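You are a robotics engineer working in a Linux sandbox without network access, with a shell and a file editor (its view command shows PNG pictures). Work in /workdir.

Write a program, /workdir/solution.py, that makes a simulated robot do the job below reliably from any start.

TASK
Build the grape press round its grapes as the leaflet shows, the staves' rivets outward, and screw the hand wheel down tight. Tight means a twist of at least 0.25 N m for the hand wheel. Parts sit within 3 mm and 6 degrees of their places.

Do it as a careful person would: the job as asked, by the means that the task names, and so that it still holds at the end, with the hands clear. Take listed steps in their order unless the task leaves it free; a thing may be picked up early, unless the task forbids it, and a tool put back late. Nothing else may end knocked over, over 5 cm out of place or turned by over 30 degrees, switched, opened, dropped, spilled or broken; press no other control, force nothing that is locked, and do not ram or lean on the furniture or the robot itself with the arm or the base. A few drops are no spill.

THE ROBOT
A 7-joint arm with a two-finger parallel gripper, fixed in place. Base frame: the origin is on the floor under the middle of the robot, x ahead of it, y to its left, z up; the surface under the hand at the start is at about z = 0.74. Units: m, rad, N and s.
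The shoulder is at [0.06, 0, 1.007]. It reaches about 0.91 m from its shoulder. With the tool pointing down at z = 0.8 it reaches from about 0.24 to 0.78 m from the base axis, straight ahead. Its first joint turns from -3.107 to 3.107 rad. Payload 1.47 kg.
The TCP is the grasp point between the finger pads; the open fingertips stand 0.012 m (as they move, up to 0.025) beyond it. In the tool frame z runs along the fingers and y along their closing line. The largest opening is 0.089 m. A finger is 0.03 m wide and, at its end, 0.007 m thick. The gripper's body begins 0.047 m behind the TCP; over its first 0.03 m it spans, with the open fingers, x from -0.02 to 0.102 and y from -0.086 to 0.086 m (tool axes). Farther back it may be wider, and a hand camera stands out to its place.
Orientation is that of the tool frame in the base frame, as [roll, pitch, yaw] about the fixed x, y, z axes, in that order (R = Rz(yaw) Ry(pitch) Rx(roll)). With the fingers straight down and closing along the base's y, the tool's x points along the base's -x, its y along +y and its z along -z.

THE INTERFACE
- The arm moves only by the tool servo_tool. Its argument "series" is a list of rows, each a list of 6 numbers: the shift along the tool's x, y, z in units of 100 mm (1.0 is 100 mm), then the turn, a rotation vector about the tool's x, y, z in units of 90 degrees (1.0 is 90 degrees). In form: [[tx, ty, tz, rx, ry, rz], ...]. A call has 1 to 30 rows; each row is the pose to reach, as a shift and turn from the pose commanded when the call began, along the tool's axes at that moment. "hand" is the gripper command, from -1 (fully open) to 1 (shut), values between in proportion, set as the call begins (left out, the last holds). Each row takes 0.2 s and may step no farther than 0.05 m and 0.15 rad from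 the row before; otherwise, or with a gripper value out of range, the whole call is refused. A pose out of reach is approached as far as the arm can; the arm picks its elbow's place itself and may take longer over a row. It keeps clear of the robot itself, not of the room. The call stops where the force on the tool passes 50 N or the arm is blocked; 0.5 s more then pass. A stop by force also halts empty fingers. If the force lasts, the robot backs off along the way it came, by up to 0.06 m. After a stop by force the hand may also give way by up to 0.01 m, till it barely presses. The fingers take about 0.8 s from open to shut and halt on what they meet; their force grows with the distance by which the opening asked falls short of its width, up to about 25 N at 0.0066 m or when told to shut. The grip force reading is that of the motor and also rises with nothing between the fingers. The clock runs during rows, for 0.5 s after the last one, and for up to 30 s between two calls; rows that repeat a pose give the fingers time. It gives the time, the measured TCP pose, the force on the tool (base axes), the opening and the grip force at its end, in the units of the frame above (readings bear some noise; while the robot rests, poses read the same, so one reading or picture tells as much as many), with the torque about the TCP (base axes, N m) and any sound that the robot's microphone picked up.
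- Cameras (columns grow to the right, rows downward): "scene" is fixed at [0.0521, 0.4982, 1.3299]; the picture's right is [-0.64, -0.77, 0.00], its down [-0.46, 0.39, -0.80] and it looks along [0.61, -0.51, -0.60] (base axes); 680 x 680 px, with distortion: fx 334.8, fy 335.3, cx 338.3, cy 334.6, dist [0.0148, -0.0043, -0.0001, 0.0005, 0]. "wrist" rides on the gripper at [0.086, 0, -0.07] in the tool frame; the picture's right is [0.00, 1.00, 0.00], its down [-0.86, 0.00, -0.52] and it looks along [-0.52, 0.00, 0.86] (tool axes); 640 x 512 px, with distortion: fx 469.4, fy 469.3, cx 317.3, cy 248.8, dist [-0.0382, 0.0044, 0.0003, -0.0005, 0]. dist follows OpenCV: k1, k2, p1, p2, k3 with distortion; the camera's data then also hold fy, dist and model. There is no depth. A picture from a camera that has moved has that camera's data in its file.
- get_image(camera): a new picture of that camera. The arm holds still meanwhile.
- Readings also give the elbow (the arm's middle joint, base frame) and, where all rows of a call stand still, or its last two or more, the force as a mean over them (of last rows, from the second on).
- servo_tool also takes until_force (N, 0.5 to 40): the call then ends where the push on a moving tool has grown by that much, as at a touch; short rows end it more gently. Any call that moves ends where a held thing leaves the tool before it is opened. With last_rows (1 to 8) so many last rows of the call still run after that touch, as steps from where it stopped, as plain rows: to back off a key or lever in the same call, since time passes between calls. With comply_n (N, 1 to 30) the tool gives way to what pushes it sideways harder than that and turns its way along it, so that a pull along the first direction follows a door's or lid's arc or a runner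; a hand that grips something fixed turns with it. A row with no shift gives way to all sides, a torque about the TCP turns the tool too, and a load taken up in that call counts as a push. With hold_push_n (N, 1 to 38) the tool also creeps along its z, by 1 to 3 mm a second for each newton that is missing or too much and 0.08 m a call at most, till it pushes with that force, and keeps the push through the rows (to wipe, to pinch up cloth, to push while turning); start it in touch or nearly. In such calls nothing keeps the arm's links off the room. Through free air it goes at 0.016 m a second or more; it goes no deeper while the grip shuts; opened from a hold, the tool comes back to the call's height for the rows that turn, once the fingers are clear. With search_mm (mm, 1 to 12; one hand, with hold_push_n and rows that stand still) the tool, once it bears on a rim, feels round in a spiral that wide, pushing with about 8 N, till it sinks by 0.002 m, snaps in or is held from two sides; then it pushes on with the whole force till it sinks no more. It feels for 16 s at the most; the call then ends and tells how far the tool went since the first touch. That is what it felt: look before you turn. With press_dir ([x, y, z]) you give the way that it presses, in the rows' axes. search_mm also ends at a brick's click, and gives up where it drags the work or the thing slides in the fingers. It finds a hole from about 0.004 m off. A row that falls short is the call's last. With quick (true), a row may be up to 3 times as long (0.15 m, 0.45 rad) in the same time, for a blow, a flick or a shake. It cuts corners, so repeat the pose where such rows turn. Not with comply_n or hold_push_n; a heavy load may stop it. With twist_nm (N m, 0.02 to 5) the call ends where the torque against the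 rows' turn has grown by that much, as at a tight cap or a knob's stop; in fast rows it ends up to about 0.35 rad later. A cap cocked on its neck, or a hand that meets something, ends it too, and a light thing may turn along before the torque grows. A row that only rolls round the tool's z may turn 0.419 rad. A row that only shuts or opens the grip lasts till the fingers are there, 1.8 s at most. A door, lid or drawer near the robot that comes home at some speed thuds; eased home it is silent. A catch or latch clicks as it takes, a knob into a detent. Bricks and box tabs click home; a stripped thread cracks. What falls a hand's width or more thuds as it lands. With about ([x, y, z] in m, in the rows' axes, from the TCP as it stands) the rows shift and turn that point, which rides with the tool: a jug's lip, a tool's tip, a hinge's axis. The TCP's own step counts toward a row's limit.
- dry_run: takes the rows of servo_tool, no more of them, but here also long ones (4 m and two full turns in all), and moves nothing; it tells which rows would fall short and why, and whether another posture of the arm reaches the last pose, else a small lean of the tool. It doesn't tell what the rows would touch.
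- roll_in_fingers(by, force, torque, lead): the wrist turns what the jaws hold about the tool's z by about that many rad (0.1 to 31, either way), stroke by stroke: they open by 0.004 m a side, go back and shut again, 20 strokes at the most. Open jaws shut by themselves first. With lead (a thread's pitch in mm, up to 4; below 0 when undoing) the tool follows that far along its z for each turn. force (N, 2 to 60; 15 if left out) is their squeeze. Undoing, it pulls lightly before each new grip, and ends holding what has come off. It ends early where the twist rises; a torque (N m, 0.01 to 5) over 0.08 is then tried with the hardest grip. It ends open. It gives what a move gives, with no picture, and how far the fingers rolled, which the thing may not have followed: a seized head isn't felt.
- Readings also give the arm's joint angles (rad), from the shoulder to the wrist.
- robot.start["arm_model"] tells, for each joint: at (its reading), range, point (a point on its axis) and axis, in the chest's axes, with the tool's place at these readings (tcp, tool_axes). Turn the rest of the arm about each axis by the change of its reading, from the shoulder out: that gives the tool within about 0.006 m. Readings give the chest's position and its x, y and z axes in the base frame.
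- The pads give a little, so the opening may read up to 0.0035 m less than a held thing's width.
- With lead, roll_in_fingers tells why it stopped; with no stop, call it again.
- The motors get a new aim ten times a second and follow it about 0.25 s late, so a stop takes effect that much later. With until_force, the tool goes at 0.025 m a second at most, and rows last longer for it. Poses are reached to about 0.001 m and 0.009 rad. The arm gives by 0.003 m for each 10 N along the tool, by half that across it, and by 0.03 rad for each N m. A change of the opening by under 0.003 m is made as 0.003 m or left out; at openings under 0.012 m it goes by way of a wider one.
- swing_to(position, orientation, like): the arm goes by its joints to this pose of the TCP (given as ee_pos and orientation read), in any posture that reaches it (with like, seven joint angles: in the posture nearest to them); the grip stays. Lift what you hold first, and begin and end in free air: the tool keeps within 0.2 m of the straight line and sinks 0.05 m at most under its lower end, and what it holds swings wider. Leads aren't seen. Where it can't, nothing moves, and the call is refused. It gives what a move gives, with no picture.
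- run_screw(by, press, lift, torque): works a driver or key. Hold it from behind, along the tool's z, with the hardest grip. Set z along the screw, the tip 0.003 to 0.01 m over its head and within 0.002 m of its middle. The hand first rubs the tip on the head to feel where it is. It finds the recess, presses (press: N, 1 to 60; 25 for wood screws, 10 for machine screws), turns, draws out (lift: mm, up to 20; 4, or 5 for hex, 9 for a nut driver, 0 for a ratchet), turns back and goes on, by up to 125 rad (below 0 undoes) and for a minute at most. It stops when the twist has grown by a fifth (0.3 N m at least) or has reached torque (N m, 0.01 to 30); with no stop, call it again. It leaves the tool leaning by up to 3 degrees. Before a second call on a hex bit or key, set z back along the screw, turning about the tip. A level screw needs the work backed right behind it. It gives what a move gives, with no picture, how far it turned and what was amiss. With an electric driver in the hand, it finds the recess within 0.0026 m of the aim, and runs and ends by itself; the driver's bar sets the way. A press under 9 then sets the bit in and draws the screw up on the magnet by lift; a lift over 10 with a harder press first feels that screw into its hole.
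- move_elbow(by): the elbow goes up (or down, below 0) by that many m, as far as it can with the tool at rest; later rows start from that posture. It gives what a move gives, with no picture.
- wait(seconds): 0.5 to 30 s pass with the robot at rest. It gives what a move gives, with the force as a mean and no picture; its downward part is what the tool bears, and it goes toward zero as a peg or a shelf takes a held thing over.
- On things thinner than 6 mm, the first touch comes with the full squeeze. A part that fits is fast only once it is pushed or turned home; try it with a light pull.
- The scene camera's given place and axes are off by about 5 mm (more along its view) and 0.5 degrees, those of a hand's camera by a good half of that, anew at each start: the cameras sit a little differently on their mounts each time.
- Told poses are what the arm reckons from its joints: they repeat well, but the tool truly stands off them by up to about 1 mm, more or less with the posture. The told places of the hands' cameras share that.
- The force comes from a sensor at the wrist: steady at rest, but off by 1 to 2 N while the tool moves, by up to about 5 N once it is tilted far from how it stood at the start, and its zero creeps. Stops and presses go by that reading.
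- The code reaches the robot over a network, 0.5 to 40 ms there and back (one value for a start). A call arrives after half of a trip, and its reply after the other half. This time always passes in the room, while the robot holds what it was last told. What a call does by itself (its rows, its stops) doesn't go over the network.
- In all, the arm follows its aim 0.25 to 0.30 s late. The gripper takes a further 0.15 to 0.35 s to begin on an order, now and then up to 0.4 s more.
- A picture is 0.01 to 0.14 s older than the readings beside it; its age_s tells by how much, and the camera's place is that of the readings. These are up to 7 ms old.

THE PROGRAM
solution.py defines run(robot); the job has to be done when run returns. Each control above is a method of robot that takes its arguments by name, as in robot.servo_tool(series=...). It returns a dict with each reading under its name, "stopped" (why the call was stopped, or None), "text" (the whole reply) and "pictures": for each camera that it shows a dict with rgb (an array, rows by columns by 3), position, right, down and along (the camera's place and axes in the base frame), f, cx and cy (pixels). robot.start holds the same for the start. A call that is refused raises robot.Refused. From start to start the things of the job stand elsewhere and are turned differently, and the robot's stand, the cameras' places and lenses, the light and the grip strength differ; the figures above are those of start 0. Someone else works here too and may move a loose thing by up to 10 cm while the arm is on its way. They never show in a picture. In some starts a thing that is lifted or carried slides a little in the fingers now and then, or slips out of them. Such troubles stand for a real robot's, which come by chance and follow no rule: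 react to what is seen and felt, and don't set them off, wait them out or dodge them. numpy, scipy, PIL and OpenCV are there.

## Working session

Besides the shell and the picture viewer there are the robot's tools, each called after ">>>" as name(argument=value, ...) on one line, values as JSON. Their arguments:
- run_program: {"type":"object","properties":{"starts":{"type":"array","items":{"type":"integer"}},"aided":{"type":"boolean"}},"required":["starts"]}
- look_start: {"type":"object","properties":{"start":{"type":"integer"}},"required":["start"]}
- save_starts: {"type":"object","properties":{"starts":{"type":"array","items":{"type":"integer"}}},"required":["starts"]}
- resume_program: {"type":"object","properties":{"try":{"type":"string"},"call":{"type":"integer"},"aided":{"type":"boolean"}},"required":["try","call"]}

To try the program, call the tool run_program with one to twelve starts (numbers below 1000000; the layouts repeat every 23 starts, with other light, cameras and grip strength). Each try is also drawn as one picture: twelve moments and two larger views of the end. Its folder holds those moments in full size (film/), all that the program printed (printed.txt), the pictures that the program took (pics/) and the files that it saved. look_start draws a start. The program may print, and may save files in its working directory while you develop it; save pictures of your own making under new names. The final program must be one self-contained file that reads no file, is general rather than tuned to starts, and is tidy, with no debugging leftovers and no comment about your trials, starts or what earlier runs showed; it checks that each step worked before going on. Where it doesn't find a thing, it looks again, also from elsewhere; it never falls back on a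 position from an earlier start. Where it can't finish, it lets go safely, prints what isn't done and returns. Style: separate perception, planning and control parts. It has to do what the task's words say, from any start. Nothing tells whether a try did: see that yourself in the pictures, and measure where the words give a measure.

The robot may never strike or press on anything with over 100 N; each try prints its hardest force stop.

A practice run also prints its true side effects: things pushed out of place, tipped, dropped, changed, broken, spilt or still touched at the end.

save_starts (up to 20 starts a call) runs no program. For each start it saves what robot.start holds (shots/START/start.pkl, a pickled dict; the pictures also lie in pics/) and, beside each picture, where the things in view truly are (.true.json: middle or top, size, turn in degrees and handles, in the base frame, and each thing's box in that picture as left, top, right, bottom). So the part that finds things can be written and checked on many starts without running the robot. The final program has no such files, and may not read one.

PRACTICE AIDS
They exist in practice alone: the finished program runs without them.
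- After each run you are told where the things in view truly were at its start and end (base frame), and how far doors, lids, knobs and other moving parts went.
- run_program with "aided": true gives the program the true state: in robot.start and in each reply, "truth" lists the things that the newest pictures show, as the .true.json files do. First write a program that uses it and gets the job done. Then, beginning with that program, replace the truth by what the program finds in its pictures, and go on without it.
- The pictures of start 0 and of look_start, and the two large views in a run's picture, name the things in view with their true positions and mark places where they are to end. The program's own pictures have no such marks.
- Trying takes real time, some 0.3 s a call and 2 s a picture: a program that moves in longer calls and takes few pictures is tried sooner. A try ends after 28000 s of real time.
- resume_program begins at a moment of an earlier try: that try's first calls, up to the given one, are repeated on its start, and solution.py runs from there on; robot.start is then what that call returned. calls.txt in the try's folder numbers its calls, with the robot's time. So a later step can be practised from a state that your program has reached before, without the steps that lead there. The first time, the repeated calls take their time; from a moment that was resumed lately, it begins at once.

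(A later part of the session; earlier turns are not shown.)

View /workdir/v/top.png

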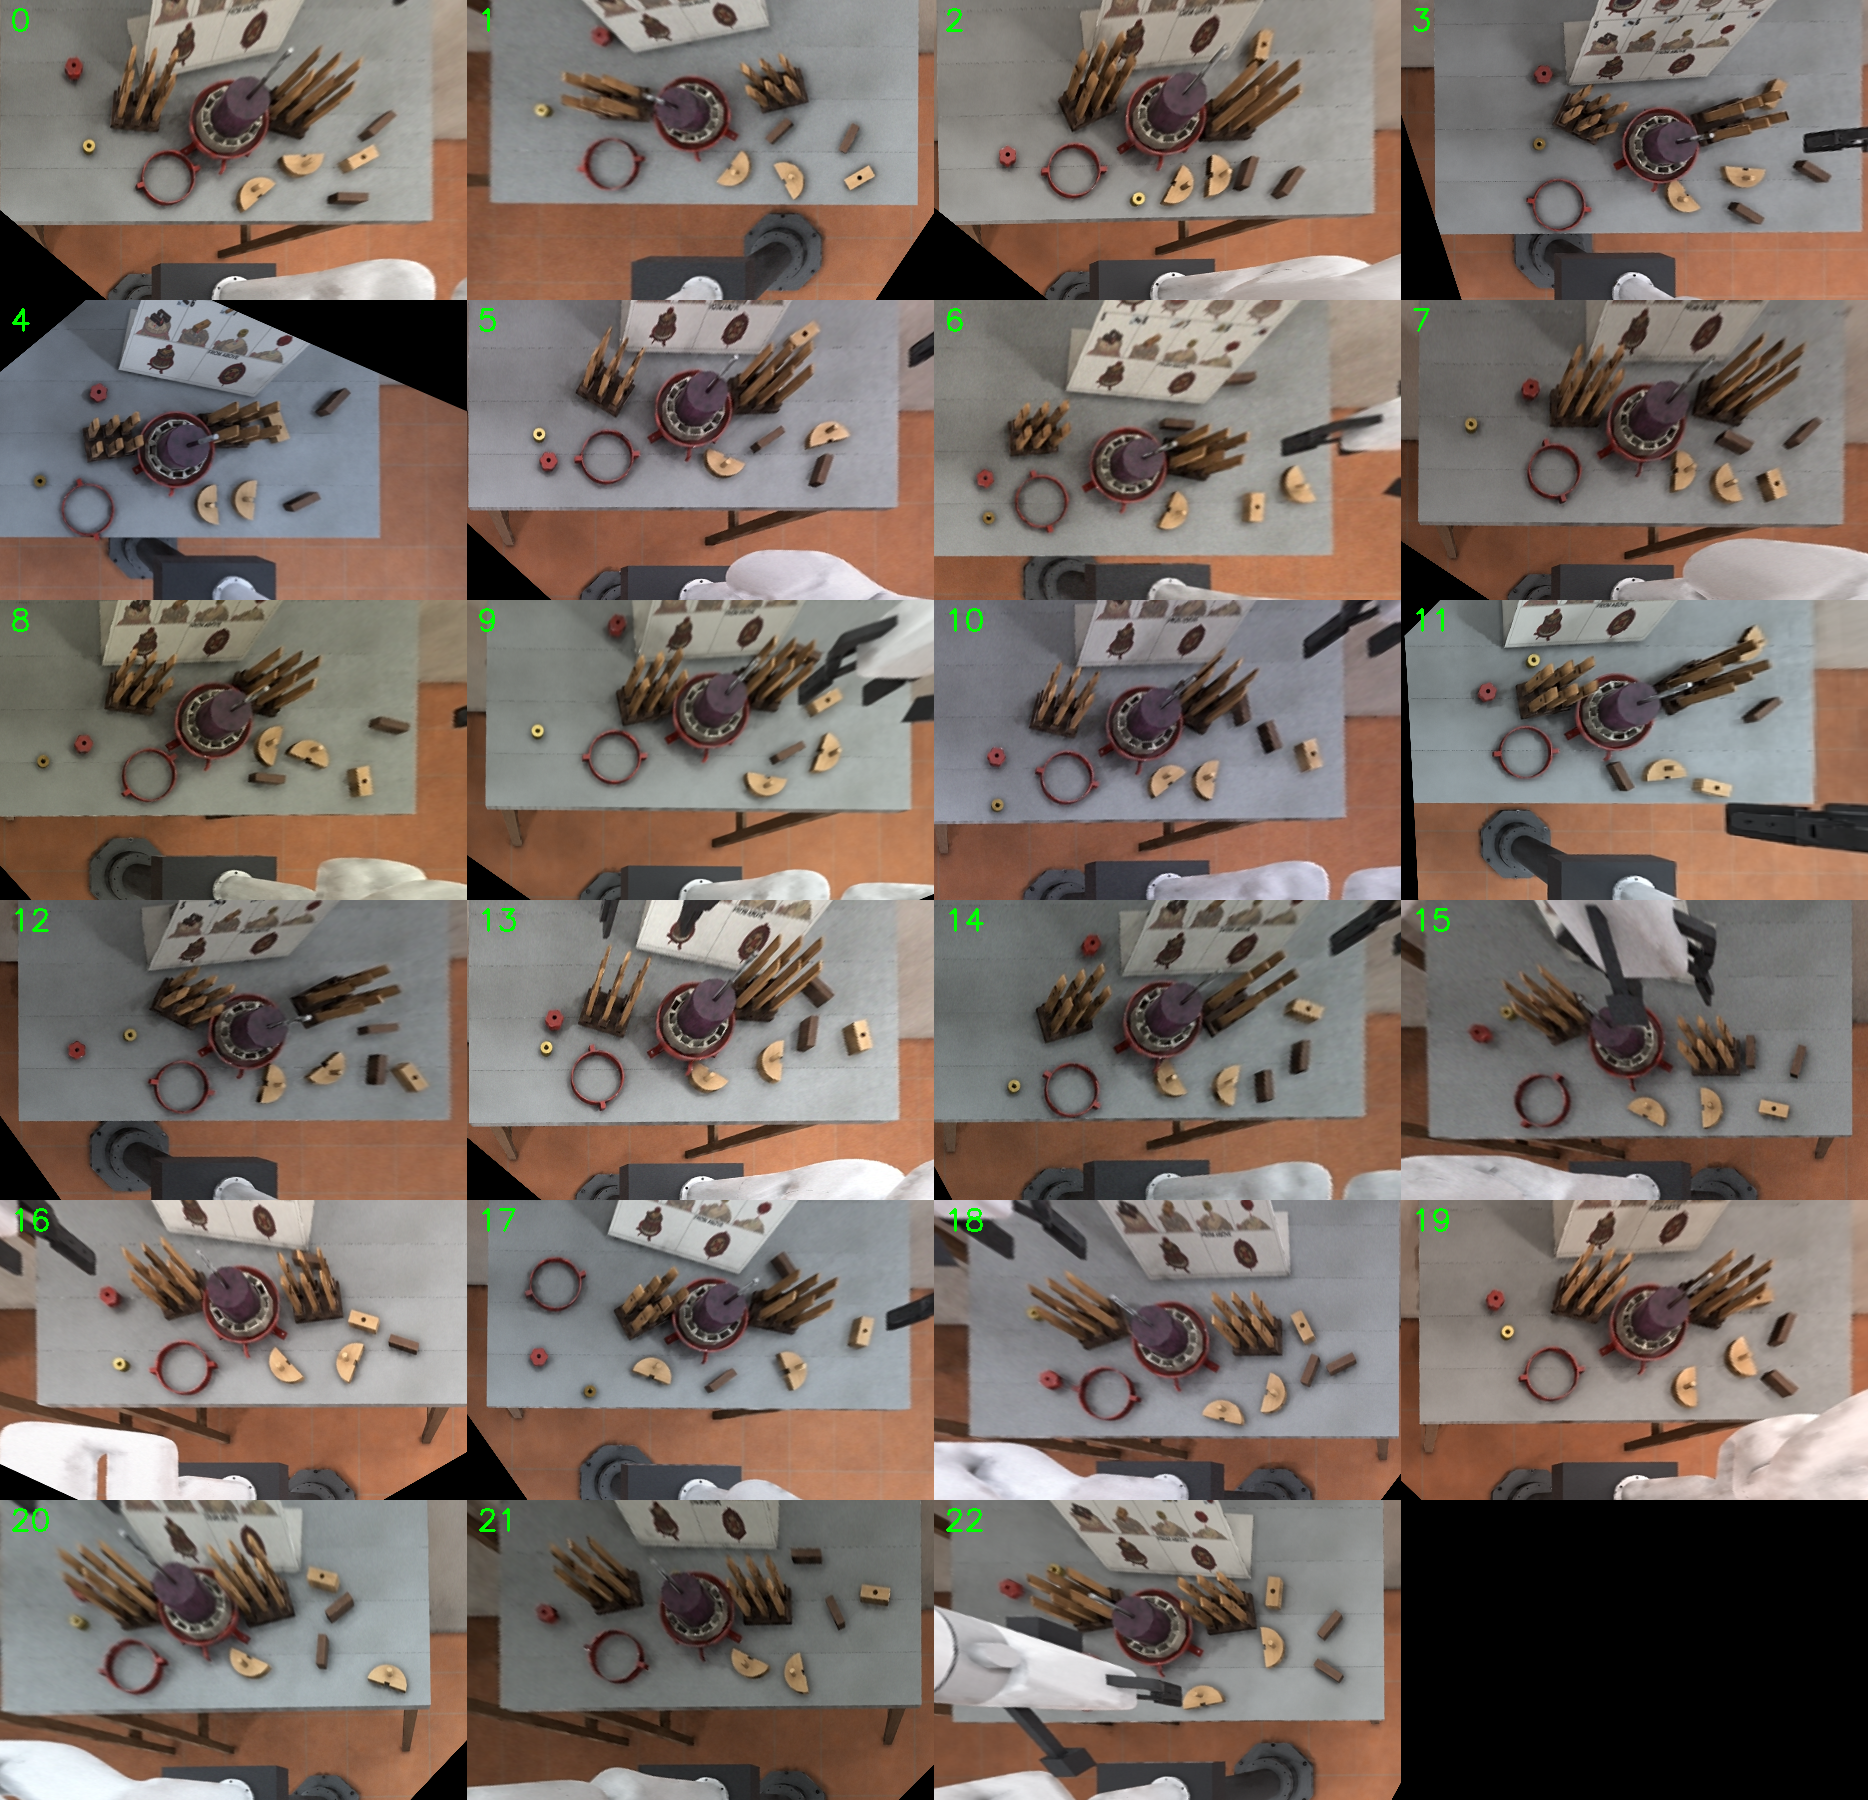

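```bash
cd /workdir; cat > solution.py <<'E'
import numpy as np, json
from scipy.spatial.transform import Rotation as Rot
def Rof(o): return Rot.from_euler('xyz',o).as_matrix()
def down(yaw,pitch=0.0):
    # yaw 0: tool x = -base x ; pitch>0 swings fingers toward the camera's view direction
    return Rot.from_euler('z',yaw).as_matrix()@Rot.from_euler('y',-pitch).as_matrix()@np.diag([-1.,1,-1])
class Arm:
    def __init__(s,robot):
        s.r=robot; s.last=robot.start; s.p=np.array(s.last['ee_pos']); s.R=Rof(s.last['orientation'])
    def go(s,p,R=None,hand=None,step=0.04,**kw):
        R=s.R if R is None else R
        p=np.array(p,float)
        d=s.R.T@(p-s.p); w=Rot.from_matrix(s.R.T@R).as_rotvec()
        n=int(max(1,np.ceil(np.linalg.norm(d)/step),np.ceil(np.linalg.norm(w)/0.14)))
        rows=[list(np.r_[d*10*k/n,w/(np.pi/2)*k/n]) for k in range(1,n+1)]
        if hand is not None: kw['hand']=hand
        s.last=s.r.servo_tool(series=rows,**kw)
        s.p=p;s.R=R
        l=s.last
        print('go',p.round(4),'err',((np.array(l['ee_pos'])-p)*1000).round(1),Rot.from_matrix(R.T@Rof(l['orientation'])).as_rotvec().round(4),l['stopped'],l['joint angles'],l['time'],list(l.get('pictures',{}).keys()))
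        return l
    def look(s,target,dist,yaw,pitch):
        R=down(yaw,pitch)
        cam=np.array([0.086,0,-0.07]); al=np.array([-0.517,0,0.856])
        # aim a bit above the image centre
        p=np.array(target)-R@al*dist-R@cam
        s.go(p,R)
        return s.r.get_image(camera='wrist')
def run(robot):
    a=Arm(robot)
    print(json.dumps(robot.start.get('truth')))
    l=a.go([0.45,0.05,1.1]); print(l['text']); print({k:v for k,v in l.items() if k not in('pictures','text')})
    l=a.look([0.80,0.05,0.86],0.40,0,0.45); print(l['text']); print(json.dumps(l.get('truth')))
    for y in (0.15,0.05,-0.05):
        for z,x in ((0.93,0.86),(0.83,0.79)):
            l=a.look([x,y,z],0.24,0,0.45)
    a.go([0.5,0.05,1.1],down(0))
    for t,d,yaw,pit in [((0.6,0.05,0.82),0.3,0,-0.54),((0.6,0.05,0.82),0.3,0,0.3),((0.61,0.29,0.82),0.25,0,-0.54),((0.61,0.29,0.82),0.25,-1.5,0.4),((0.61,0.29,0.82),0.25,1.5,0.4),
          ((0.414,0.199,0.75),0.25,0,0),((0.414,0.199,0.75),0.25,0,-0.54),((0.374,-0.05,0.75),0.2,0,0),((0.374,-0.05,0.75),0.2,0,-0.54),((0.47,-0.38,0.75),0.3,0,0),((0.47,-0.38,0.75),0.2,0,-0.54),
          ((0.51,0.43,0.75),0.18,0,0),((0.51,0.43,0.75),0.18,0,-0.54),((0.74,0.48,0.75),0.18,0.5,0),((0.74,0.48,0.75),0.18,0.5,0.3)]:
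        a.go([a.p[0],a.p[1],1.05])
        R=down(yaw,pit); p=np.array(t)-R@np.array([-0.517,0,0.856])*d-R@np.array([0.086,0,-0.07])
        a.go([p[0],p[1],1.05],R)
        l=a.look(t,d,yaw,pit); print(json.dumps([x for x in l.get('truth',[]) if x['name']!='oak stave']))
    a.go([a.p[0],a.p[1],1.05])
E
```

```text
(no output)
```

>>> run_program(starts=[0], aided=true)

```text
start 0: the program ran to its end; ended at 94 s after 77 calls; force stops 0; side effects: none; picture: runs/003_start0/film.png
truly, at the start (base frame, m): oak stave middle [0.591, 0.344, 0.807], turned 85.0 degrees; oak stave middle [0.586, 0.294, 0.807], turned 85.0 degrees; oak stave middle [0.581, 0.244, 0.807], turned 85.0 degrees; oak stave middle [0.648, 0.339, 0.807], turned 85.0 degrees; oak stave middle [0.644, 0.289, 0.807], turned 85.0 degrees; oak stave middle [0.639, 0.239, 0.807], turned 85.0 degrees; oak stave middle [0.589, -0.093, 0.807], turned -107.0 degrees; oak stave middle [0.575, -0.141, 0.807], turned -107.0 degrees; oak stave middle [0.561, -0.189, 0.807], turned -107.0 degrees; oak stave middle [0.645, -0.11, 0.807], turned -107.0 degrees; oak stave middle [0.631, -0.158, 0.807], turned -107.0 degrees; oak stave middle [0.616, -0.206, 0.807], turned -107.0 degrees; press hoop middle [0.414, 0.199, 0.748], turned 106.0 degrees; half plate middle [0.374, -0.05, 0.758], turned 41.0 degrees; dark block middle [0.564, -0.414, 0.752], turned 132.0 degrees; half plate middle [0.449, -0.195, 0.758], turned -177.0 degrees
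truly, at the end (base frame, m): oak stave middle [0.591, 0.344, 0.807], turned 85.0 degrees; oak stave middle [0.586, 0.294, 0.807], turned 85.0 degrees; oak stave middle [0.581, 0.244, 0.807], turned 85.0 degrees; oak stave middle [0.648, 0.339, 0.807], turned 85.0 degrees; oak stave middle [0.644, 0.289, 0.807], turned 85.0 degrees; oak stave middle [0.639, 0.239, 0.807], turned 85.0 degrees; oak stave middle [0.589, -0.093, 0.807], turned -107.0 degrees; oak stave middle [0.575, -0.141, 0.807], turned -107.0 degrees; oak stave middle [0.561, -0.189, 0.807], turned -107.0 degrees; oak stave middle [0.645, -0.11, 0.807], turned -107.0 degrees; oak stave middle [0.631, -0.158, 0.807], turned -107.0 degrees; oak stave middle [0.616, -0.206, 0.807], turned -107.0 degrees; press hoop middle [0.414, 0.199, 0.748], turned 106.0 degrees; half plate middle [0.374, -0.05, 0.758], turned 41.0 degrees; dark block middle [0.564, -0.414, 0.752], turned 132.0 degrees; half plate middle [0.449, -0.195, 0.758], turned -177.0 degrees
, 0.119, 0.037], "yaw": 41.0, "tilt": 0, "foot_top_z": [0.74, 0.777]}, {"name": "dark block", "centre": [0.564, -0.414, 0.752], "size": [0.088, 0.024, 0.024], "yaw": 132.0, "tilt": 0, "foot_top_z": [0.74, 0.764]}, {"name": "half plate", "centre": [0.449, -0.195, 0.758], "size": [0.058, 0.119, 0.037], "yaw": -177.0, "tilt": 0, "foot_top_z": [0.74, 0.777]}]
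go [0.5472 0.43   1.05  ] err [14.9 -8.7 97.1] [-0.2628 -0.6931  0.4438] None [0.901, 0.717, -0.513, 0.588, 0.309, 1.679, -2.049] 82.2 []
go [0.7338 0.4766 1.05  ] err [-167.6  -57.1   99.9] [-0.0759 -0.2102  0.9782] None [0.815, 0.827, -0.456, 0.356, 0.298, 1.78, -2.032] 83.0 []
go [0.7338 0.4766 0.8341] err [-125.   -41.1  105.4] [-0.0759 -0.2102  0.9782] None [0.941, 0.723, -0.394, 1.197, 0.22, 1.061, -2.082] 85.6 []
[{"name": "press hoop", "centre": [0.414, 0.199, 0.748], "size": [0.192, 0.155, 0.016], "yaw": 106.0, "tilt": 0, "foot_top_z": [0.74, 0.756]}, {"name": "half plate", "centre": [0.374, -0.05, 0.758], "size": [0.058, 0.119, 0.037], "yaw": 41.0, "tilt": 0, "foot_top_z": [0.74, 0.777]}, {"name": "dark block", "centre": [0.564, -0.414, 0.752], "size": [0.088, 0.024, 0.024], "yaw": 132.0, "tilt": 0, "foot_top_z": [0.74, 0.764]}, {"name": "half plate", "centre": [0.449, -0.195, 0.758], "size": [0.058, 0.119, 0.037], "yaw": -177.0, "tilt": 0, "foot_top_z": [0.74, 0.777]}]
go [0.7338 0.4766 1.05  ] err [-168.1  -57.    99.5] [-0.0741 -0.2092  0.9784] None [0.803, 0.803, -0.344, 0.393, 0.201, 1.759, -2.016] 88.2 []
go [0.7123 0.4649 1.05  ] err [-167.3  -34.8   96.2] [ 0.2141 -0.2086  0.9591] None [1.204, 0.478, -0.536, 1.08, -0.127, 1.346, -1.868] 89.4 []
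go [0.7123 0.4649 0.8282] err [-124.3  -16.6  101.2] [ 0.2156 -0.2076  0.9584] None [1.162, 0.658, -0.494, 1.433, -0.11, 0.831, -1.77] 91.9 []
[{"name": "press hoop", "centre": [0.414, 0.199, 0.748], "size": [0.192, 0.155, 0.016], "yaw": 106.0, "tilt": 0, "foot_top_z": [0.74, 0.756]}, {"name": "half plate", "centre": [0.374, -0.05, 0.758], "size": [0.058, 0.119, 0.037], "yaw": 41.0, "tilt": 0, "foot_top_z": [0.74, 0.777]}, {"name": "dark block", "centre": [0.564, -0.414, 0.752], "size": [0.088, 0.024, 0.024], "yaw": 132.0, "tilt": 0, "foot_top_z": [0.74, 0.764]}, {"name": "half plate", "centre": [0.449, -0.195, 0.758], "size": [0.058, 0.119, 0.037], "yaw": -177.0, "tilt": 0, "foot_top_z": [0.74, 0.777]}]
go [0.7123 0.4649 1.05  ] err [-166.9  -34.6   95.2] [ 0.2156 -0.2076  0.9584] None [1.189, 0.475, -0.511, 1.082, -0.141, 1.344, -1.862] 94.5 []
```

```bash
cd /workdir; ls runs/003_start0 runs/003_start0/pics | head -80; grep -v '^\[{' runs/003_start0/printed.txt | cut -c1-400 | head -90
```

```text
runs/003_start0:
calls.txt
film
film.png
pics
printed.txt
solution.py

runs/003_start0/pics:
000_scene.json
000_scene.png
000_wrist.json
000_wrist.png
003_wrist.json
003_wrist.png
005_wrist.json
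005_wrist.png
008_wrist.json
008_wrist.png
010_wrist.json
010_wrist.png
012_wrist.json
012_wrist.png
014_wrist.json
014_wrist.png
017_wrist.json
017_wrist.png
023_wrist.json
023_wrist.png
027_wrist.json
027_wrist.png
032_wrist.json
032_wrist.png
037_wrist.json
037_wrist.png
042_wrist.json
042_wrist.png
047_wrist.json
047_wrist.png
052_wrist.json
052_wrist.png
056_wrist.json
056_wrist.png
061_wrist.json
061_wrist.png
066_wrist.json
066_wrist.png
071_wrist.json
071_wrist.png
076_wrist.json
076_wrist.png
081_wrist.json
081_wrist.png
086_wrist.json
086_wrist.png
091_wrist.json
091_wrist.png
go [0.45 0.05 1.1 ] err [0.5 0.  0.2] [-0.0012  0.002  -0.0012] None [1.477, -0.641, -0.949, 1.916, -0.506, 1.628, -2.541] 1.2 []
time: 1.2
ee_pos: [0.4505, 0.05, 1.1002]
orientation: [3.14, -0.002, -3.14]
force: [0.5, 0.3, 0.2]
ft_torque: [-0.03, 0.05, 0.0]
grip_width: 0.0887
grasp_force: 0.1
joint angles: [1.477, -0.641, -0.949, 1.916, -0.506, 1.628, -2.541]
elbow: [0.0878, -0.154, 1.2599]
joints allow a turn about the tool's z of: [5.934, -1.222]
chest position: [0.0001, -0.0001, 1.0069]
chest axes: [[1.0, 0.0, -0.0001], [0.0, 1.0, 0.0], [0.0001, 0.0, 1.0]]
{'stopped': None, 'time': 1.2, 'ee_pos': [0.4505, 0.05, 1.1002], 'orientation': [3.14, -0.002, -3.14], 'force': [0.5, 0.3, 0.2], 'ft_torque': [-0.03, 0.05, 0.0], 'grip_width': 0.0887, 'grasp_force': 0.1, 'joint angles': [1.477, -0.641, -0.949, 1.916, -0.506, 1.628, -2.541], 'elbow': [0.0878, -0.154, 1.2599], "joints allow a turn about the tool's z of": [5.934, -1.222], 'chest position': [0.0001, -
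go [0.5727 0.05   1.0527] err [-0.4 -0.3 -0. ] [0.0043 0.005  0.0014] None [1.517, -0.621, -1.148, 2.105, -0.864, 1.004, -2.442] 2.5 []
taken
go [0.7668 0.15   1.0354] err [-0.4  0.4  0.2] [ 0.0033  0.003  -0.0005] None [2.747, -0.819, -2.032, 1.192, -0.981, 1.157, -2.489] 4.4 []
go [0.6968 0.15   0.9354] err [-0.6 -0.5  0.2] [0.0043 0.     0.0014] None [2.498, -0.696, -2.012, 1.733, -1.065, 0.846, -2.246] 5.9 []
go [0.7668 0.05   1.0354] err [-0.5  0.3 -0.5] [-0.0003  0.003   0.0005] None [2.494, -0.798, -1.958, 1.302, -0.946, 1.1, -2.62] 7.3 []
go [0.6968 0.05   0.9354] err [ 0.2 -0.4 -0.1] [0.0043 0.     0.0014] None [2.238, -0.693, -1.944, 1.813, -1.035, 0.782, -2.414] 8.8 []
go [ 0.7668 -0.05    1.0354] err [-0.9  0.2 -0.5] [-0.0018  0.003  -0.0004] None [2.321, -0.812, -1.937, 1.309, -0.895, 1.075, -2.789] 10.1 []
go [ 0.6968 -0.05    0.9354] err [-0.8 -0.2  0.5] [ 0.0033 -0.002  -0.0005] None [2.037, -0.721, -1.916, 1.824, -0.99, 0.747, -2.618] 11.4 []
go [0.5  0.05 1.1 ] err [-0.3 -0.4  0.6] [-0.0016 -0.007   0.0016] None [1.616, -0.494, -1.169, 1.772, -0.454, 1.571, -2.648] 13.4 []
go [0.5  0.05 1.05] err [-0.3 -0.8  0.5] [0.0006 0.     0.0026] None [1.597, -0.518, -1.199, 1.913, -0.483, 1.449, -2.628] 14.3 []
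go [0.6368 0.05   1.05  ] err [-33.   -0.5   1.3] [-0.002  -0.133   0.0032] None [2.998, -0.977, -2.131, 0.436, -0.707, 2.286, -2.827] 16.1 []
go [0.6368 0.05   1.0157] err [-29.4  -0.4   2. ] [ 0.0019 -0.134   0.0034] None [2.815, -0.949, -2.028, 0.749, -0.679, 2.135, -2.737] 16.8 []
go [0.6368 0.05   1.05  ] err [-33.1  -0.1   0.7] [-0.002  -0.132   0.0032] None [2.988, -0.988, -2.066, 0.442, -0.756, 2.295, -2.813] 17.9 []
go [0.4788 0.05   1.05  ] err [-31.6  -0.5 -21.3] [ 0.0025 -0.131   0.0025] None [1.265, -0.997, -0.801, 2.485, -0.979, 1.211, -2.257] 20.8 []
go [0.4788 0.05   0.978 ] err [-22.7  -0.3 -19.8] [ 0.0025 -0.129   0.0025] None [1.278, -0.958, -0.981, 2.597, -1.143, 1.038, -2.18] 21.8 []
go [0.4788 0.05   1.05  ] err [-31.2   0.1 -20. ] [ 0.0025 -0.131   0.0025] None [1.274, -1.0, -0.803, 2.482, -0.983, 1.218, -2.253] 23.5 []
go [0.6469 0.29   1.05  ] err [-63.9 -44.8  -2.8] [ 0.0022 -0.285  -0.0012] None [3.072, -0.962, -1.813, 0.771, -0.791, 2.037, -2.365] 25.6 []
go [0.6469 0.29   0.9657] err [-40.2 -45.1   0.8] [ 0.0022 -0.285  -0.0012] None [2.993, -1.063, -1.819, 0.929, -0.843, 1.876, -2.356] 26.8 []
go [0.6469 0.29   1.05  ] err [-63.8 -44.9  -2.6] [-0.0014 -0.289  -0.0008] None [3.058, -0.967, -1.784, 0.787, -0.806, 2.033, -2.354] 27.9 []
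go [0.6032 0.3857 1.05  ] err [-56.8 -57.8 -13.1] [-0.2543  0.0472 -0.07  ] None [3.056, -0.88, -1.63, 1.337, -1.262, 1.88, -0.574] 31.0 []
go [0.6032 0.3857 0.9358] err [-34.4 -48.7 -10.3] [-0.2561  0.0455 -0.072 ] None [3.058, -1.018, -1.747, 1.445, -1.358, 1.714, -0.49] 32.1 []
go [0.6032 0.3857 1.05  ] err [-56.6 -58.4 -13.4] [-0.255   0.0484 -0.0718] None [3.054, -0.866, -1.646, 1.342, -1.244, 1.864, -0.581] 33.3 []
go [0.6032 0.1943 1.05  ] err [-31.2 -13.6 -20.3] [ 0.3377 -0.1377  0.3856] None [2.192, -1.646, -1.021, 2.072, -1.543, 1.531, -3.067] 37.4 []
go [0.6032 0.1943 0.9358] err [-26.5 -11.5  68.8] [ 0.3426 -0.1359  0.3937] None [2.176, -1.67, -1.077, 2.098, -1.587, 1.492, -3.06] 38.2 []
go [0.6032 0.1943 1.05  ] err [-49.2 -20.3  65.8] [ 0.3431 -0.1358  0.3946] None [2.232, -1.491, -0.873, 1.948, -1.393, 1.625, -3.047] 39.4 []
go [0.3707 0.199  1.05  ] err [-15.7  91.2  35.1] [-0.1203 -0.173   0.4969] None [2.381, -0.991, -0.915, 2.04, -0.941, 1.703, -1.105] 42.4 []
go [0.3707 0.199  0.894 ] err [ 14.3 102.8  38.8] [-0.1162 -0.1696  0.4935] None [2.395, -1.108, -1.243, 2.276, -1.21, 1.435, -1.038] 43.8 []
go [0.3707 0.199  1.05  ] err [-16.   90.9  35.6] [-0.1243 -0.1739  0.4946] None [2.379, -0.997, -0.911, 2.044, -0.944, 1.703, -1.103] 45.3 []
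go [0.4509 0.199  1.05  ] err [-26.1  52.8  46.1] [-0.3635 -0.1731  0.3549] None [2.424, -1.241, -1.047, 1.705, -0.735, 1.792, -1.386] 46.6 []
go [0.4509 0.199  0.8957] err [ 3.7 64.  49.5] [-0.3592 -0.1722  0.3608] None [2.384, -1.438, -1.283, 1.904, -0.962, 1.592, -1.45] 48.0 []
go [0.4509 0.199  1.05  ] err [-26.5  52.2  46.8] [-0.3604 -0.1766  0.3607] None [2.423, -1.234, -1.047, 1.703, -0.731, 1.794, -1.384] 49.5 []
go [ 0.3566 -0.05    1.05  ] err [-128.7  129.1   -6.2] [-0.1276 -0.1803  0.4977] None [1.787, -1.585, -0.374, 2.618, -0.651, 1.983, -1.162] 51.4 []
go [ 0.3566 -0.05    0.8512] err [-90.1 144.3  -1.1] [-0.1211 -0.1708  0.4931] None [1.363, -1.74, -1.101, 3.079, -1.278, 1.642, -1.363] 52.9 []
go [ 0.3566 -0.05    1.05  ] err [-128.7  129.9   -6.2] [-0.1268 -0.1766  0.4942] None [1.625, -1.524, -0.368, 2.634, -0.602, 1.883, -1.283] 54.5 []
go [ 0.4111 -0.05    1.05  ] err [-135.3  103.     1.2] [-0.3595 -0.1724  0.3552] None [1.677, -1.595, -0.768, 2.327, -0.522, 1.965, -1.449] 55.8 []
go [ 0.4111 -0.05    0.8457] err [-96.3 119.    5.8] [-0.3585 -0.1722  0.3553] None [1.487, -1.709, -1.347, 2.602, -1.025, 1.693, -1.672] 57.5 []
go [ 0.4111 -0.05    1.05  ] err [-135.5  103.4    1.5] [-0.3573 -0.1739  0.3619] None [1.592, -1.511, -0.785, 2.337, -0.482, 1.911, -1.529] 59.3 []
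go [ 0.4009 -0.38    1.05  ] err [-287.2  150.2  -52.5] [-0.127  -0.1689  0.49  ] None [0.555, -2.018, -0.567, 2.454, -0.866, 2.337, -2.627] 61.6 []
go [ 0.4009 -0.38    0.9368] err [-264.8  158.5  -49.9] [-0.1259 -0.1688  0.4921] None [0.052, -2.016, -1.061, 2.768, -1.107, 2.007, -2.915] 62.8 []
go [ 0.4009 -0.38    1.05  ] err [-286.2  149.7  -52.1] [-0.1222 -0.171   0.4921] None [0.138, -1.721, -0.75, 2.513, -0.784, 1.988, -2.936] 63.9 []
go [ 0.5071 -0.38    1.05  ] err [-300.5   98.3  -37.3] [-0.3607 -0.1703  0.3672] None [0.759, -1.164, -1.105, 1.981, -0.716, 2.138, -2.81] 65.3 []
go [ 0.5071 -0.38    0.8457] err [-260.9  114.3  -33. ] [-0.3596 -0.1723  0.3617] None [0.826, -1.347, -1.51, 2.255, -1.054, 1.784, -2.733] 67.2 []
go [ 0.5071 -0.38    1.05  ] err [-300.7   99.1  -37.7] [-0.358  -0.175   0.3637] None [0.752, -1.164, -1.103, 1.988, -0.714, 2.133, -2.815] 69.0 []
go [0.5029 0.43   1.05  ] err [69.7 -8.1 87.6] [-0.1235 -0.1687  0.4972] None [0.841, 0.867, -0.672, 0.351, 0.499, 1.782, -2.053] 74.0 []
go [0.5029 0.43   0.8341] err [111.2   8.3  94.3] [-0.1235 -0.1687  0.4972] None [1.086, 0.833, -0.679, 1.148, 0.485, 1.112, -2.185] 75.8 []
go [0.5029 0.43   1.05  ] err [69.9 -9.6 89.2] [-0.1252 -0.1701  0.497 ] None [0.874, 0.801, -0.602, 0.473, 0.403, 1.724, -2.058] 77.8 []
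go [0.5472 0.43   1.05  ] err [25.1 -9.6 88.3] [-0.2596 -0.6902  0.4451] None [0.881, 0.789, -0.6, 0.499, 0.408, 1.714, -2.07] 78.5 []
go [0.5472 0.43   0.8257] err [151.9 -47.9 147.2] [-0.2639 -0.6892  0.4438] None [0.625, 1.1, -0.375, 0.41, 0.326, 1.45, -2.175] 80.3 []
go [0.5472 0.43   1.05  ] err [14.9 -8.7 97.1] [-0.2628 -0.6931  0.4438] None [0.901, 0.717, -0.513, 0.588, 0.309, 1.679, -2.049] 82.2 []
go [0.7338 0.4766 1.05  ] err [-167.6  -57.1   99.9] [-0.0759 -0.2102  0.9782] None [0.815, 0.827, -0.456, 0.356, 0.298, 1.78, -2.032] 83.0 []
go [0.7338 0.4766 0.8341] err [-125.   -41.1  105.4] [-0.0759 -0.2102  0.9782] None [0.941, 0.723, -0.394, 1.197, 0.22, 1.061, -2.082] 85.6 []
go [0.7338 0.4766 1.05  ] err [-168.1  -57.    99.5] [-0.0741 -0.2092  0.9784] None [0.803, 0.803, -0.344, 0.393, 0.201, 1.759, -2.016] 88.2 []
go [0.7123 0.4649 1.05  ] err [-167.3  -34.8   96.2] [ 0.2141 -0.2086  0.9591] None [1.204, 0.478, -0.536, 1.08, -0.127, 1.346, -1.868] 89.4 []
go [0.7123 0.4649 0.8282] err [-124.3  -16.6  101.2] [ 0.2156 -0.2076  0.9584] None [1.162, 0.658, -0.494, 1.433, -0.11, 0.831, -1.77] 91.9 []
go [0.7123 0.4649 1.05  ] err [-166.9  -34.6   95.2] [ 0.2156 -0.2076  0.9584] None [1.189, 0.475, -0.511, 1.082, -0.141, 1.344, -1.862] 94.5 []
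```

```bash
cd /workdir; python3 -c "
import cv2,numpy as np
d='runs/003_start0/pics/'
L=lambda n:cv2.imread(d+f'{n:03d}_wrist.png')[::-1,::-1]
cv2.imwrite('v/a.png',np.vstack([np.hstack([L(5),L(10),L(14)]),np.hstack([L(8),L(12),L(17)])]))
cv2.imwrite('v/b.png',cv2.resize(L(3),None,fx=2,fy=2,interpolation=cv2.INTER_CUBIC))
"
```

```text
(no output)
```

View /workdir/v/a.png

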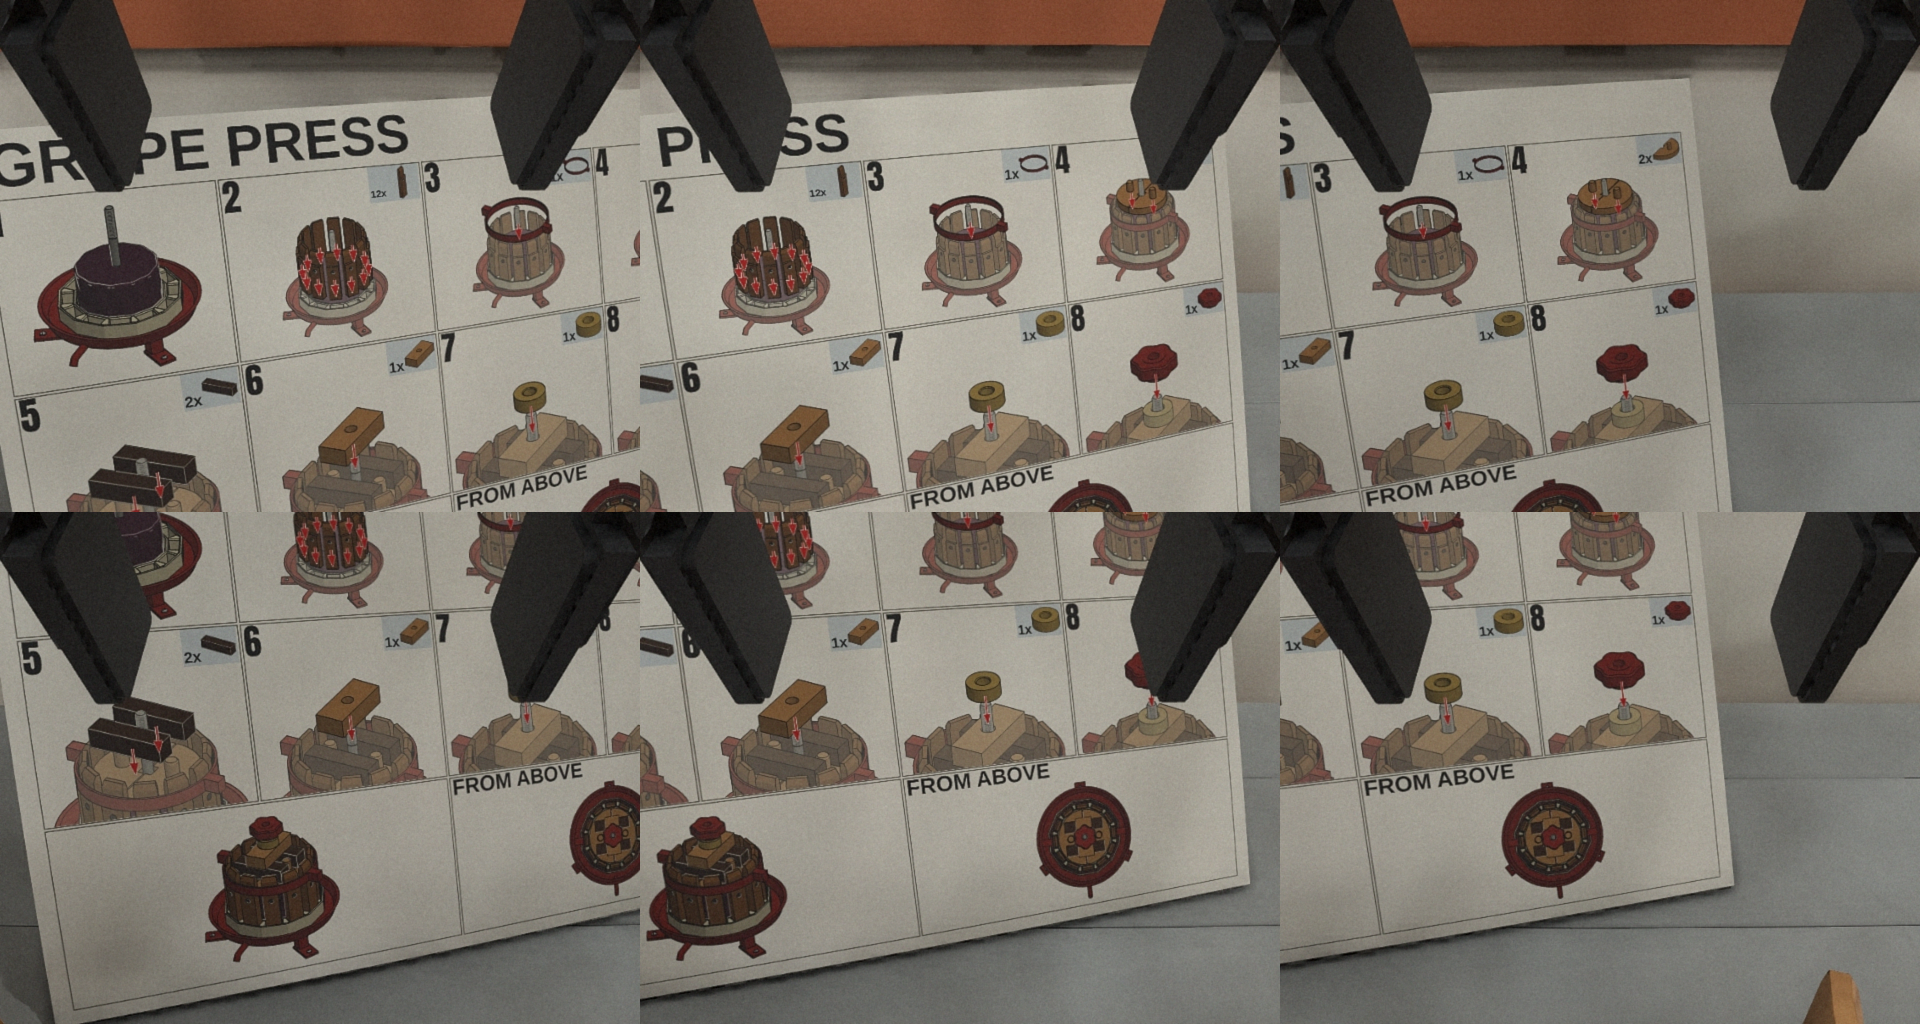

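```bash
cd /workdir; python3 -c "
import cv2,numpy as np
d='runs/003_start0/pics/'
L=lambda n:cv2.imread(d+f'{n:03d}_wrist.png')[::-1,::-1]
cv2.imwrite('v/a.png',np.vstack([np.hstack([L(23),L(27),L(32)]),np.hstack([L(37),L(42),L(47)])]))
"; cat runs/003_start0/calls.txt | head -12 | cut -c1-200; grep '^\[{' runs/003_start0/printed.txt | python3 -c "
import sys,json
for l in sys.stdin:
    print(sorted(set(x['name'] for x in json.loads(l))))"
```

```text
1 1.2 s servo_tool
2 2.5 s servo_tool
3 2.5 s get_image
4 4.4 s servo_tool
5 4.4 s get_image
6 5.9 s servo_tool
7 5.9 s get_image
8 7.3 s servo_tool
9 7.3 s get_image
10 8.8 s servo_tool
11 8.8 s get_image
12 10.1 s servo_tool
['dark block', 'half plate', 'oak stave', 'press hoop']
['dark block', 'half plate', 'oak stave', 'press hoop']
['dark block', 'half plate', 'press hoop']
['dark block', 'half plate', 'press hoop']
['dark block', 'half plate', 'press hoop']
['dark block', 'half plate', 'press hoop']
['dark block', 'half plate', 'press hoop']
['dark block', 'half plate', 'press hoop']
['dark block', 'half plate', 'press hoop']
['dark block', 'half plate', 'press hoop']
['dark block', 'half plate', 'press hoop']
['dark block', 'half plate', 'press hoop']
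['dark block', 'half plate', 'press hoop']
['dark block', 'half plate', 'press hoop']
['dark block', 'half plate', 'press hoop']
['dark block', 'half plate', 'press hoop']
['dark block', 'half plate', 'press hoop']
```

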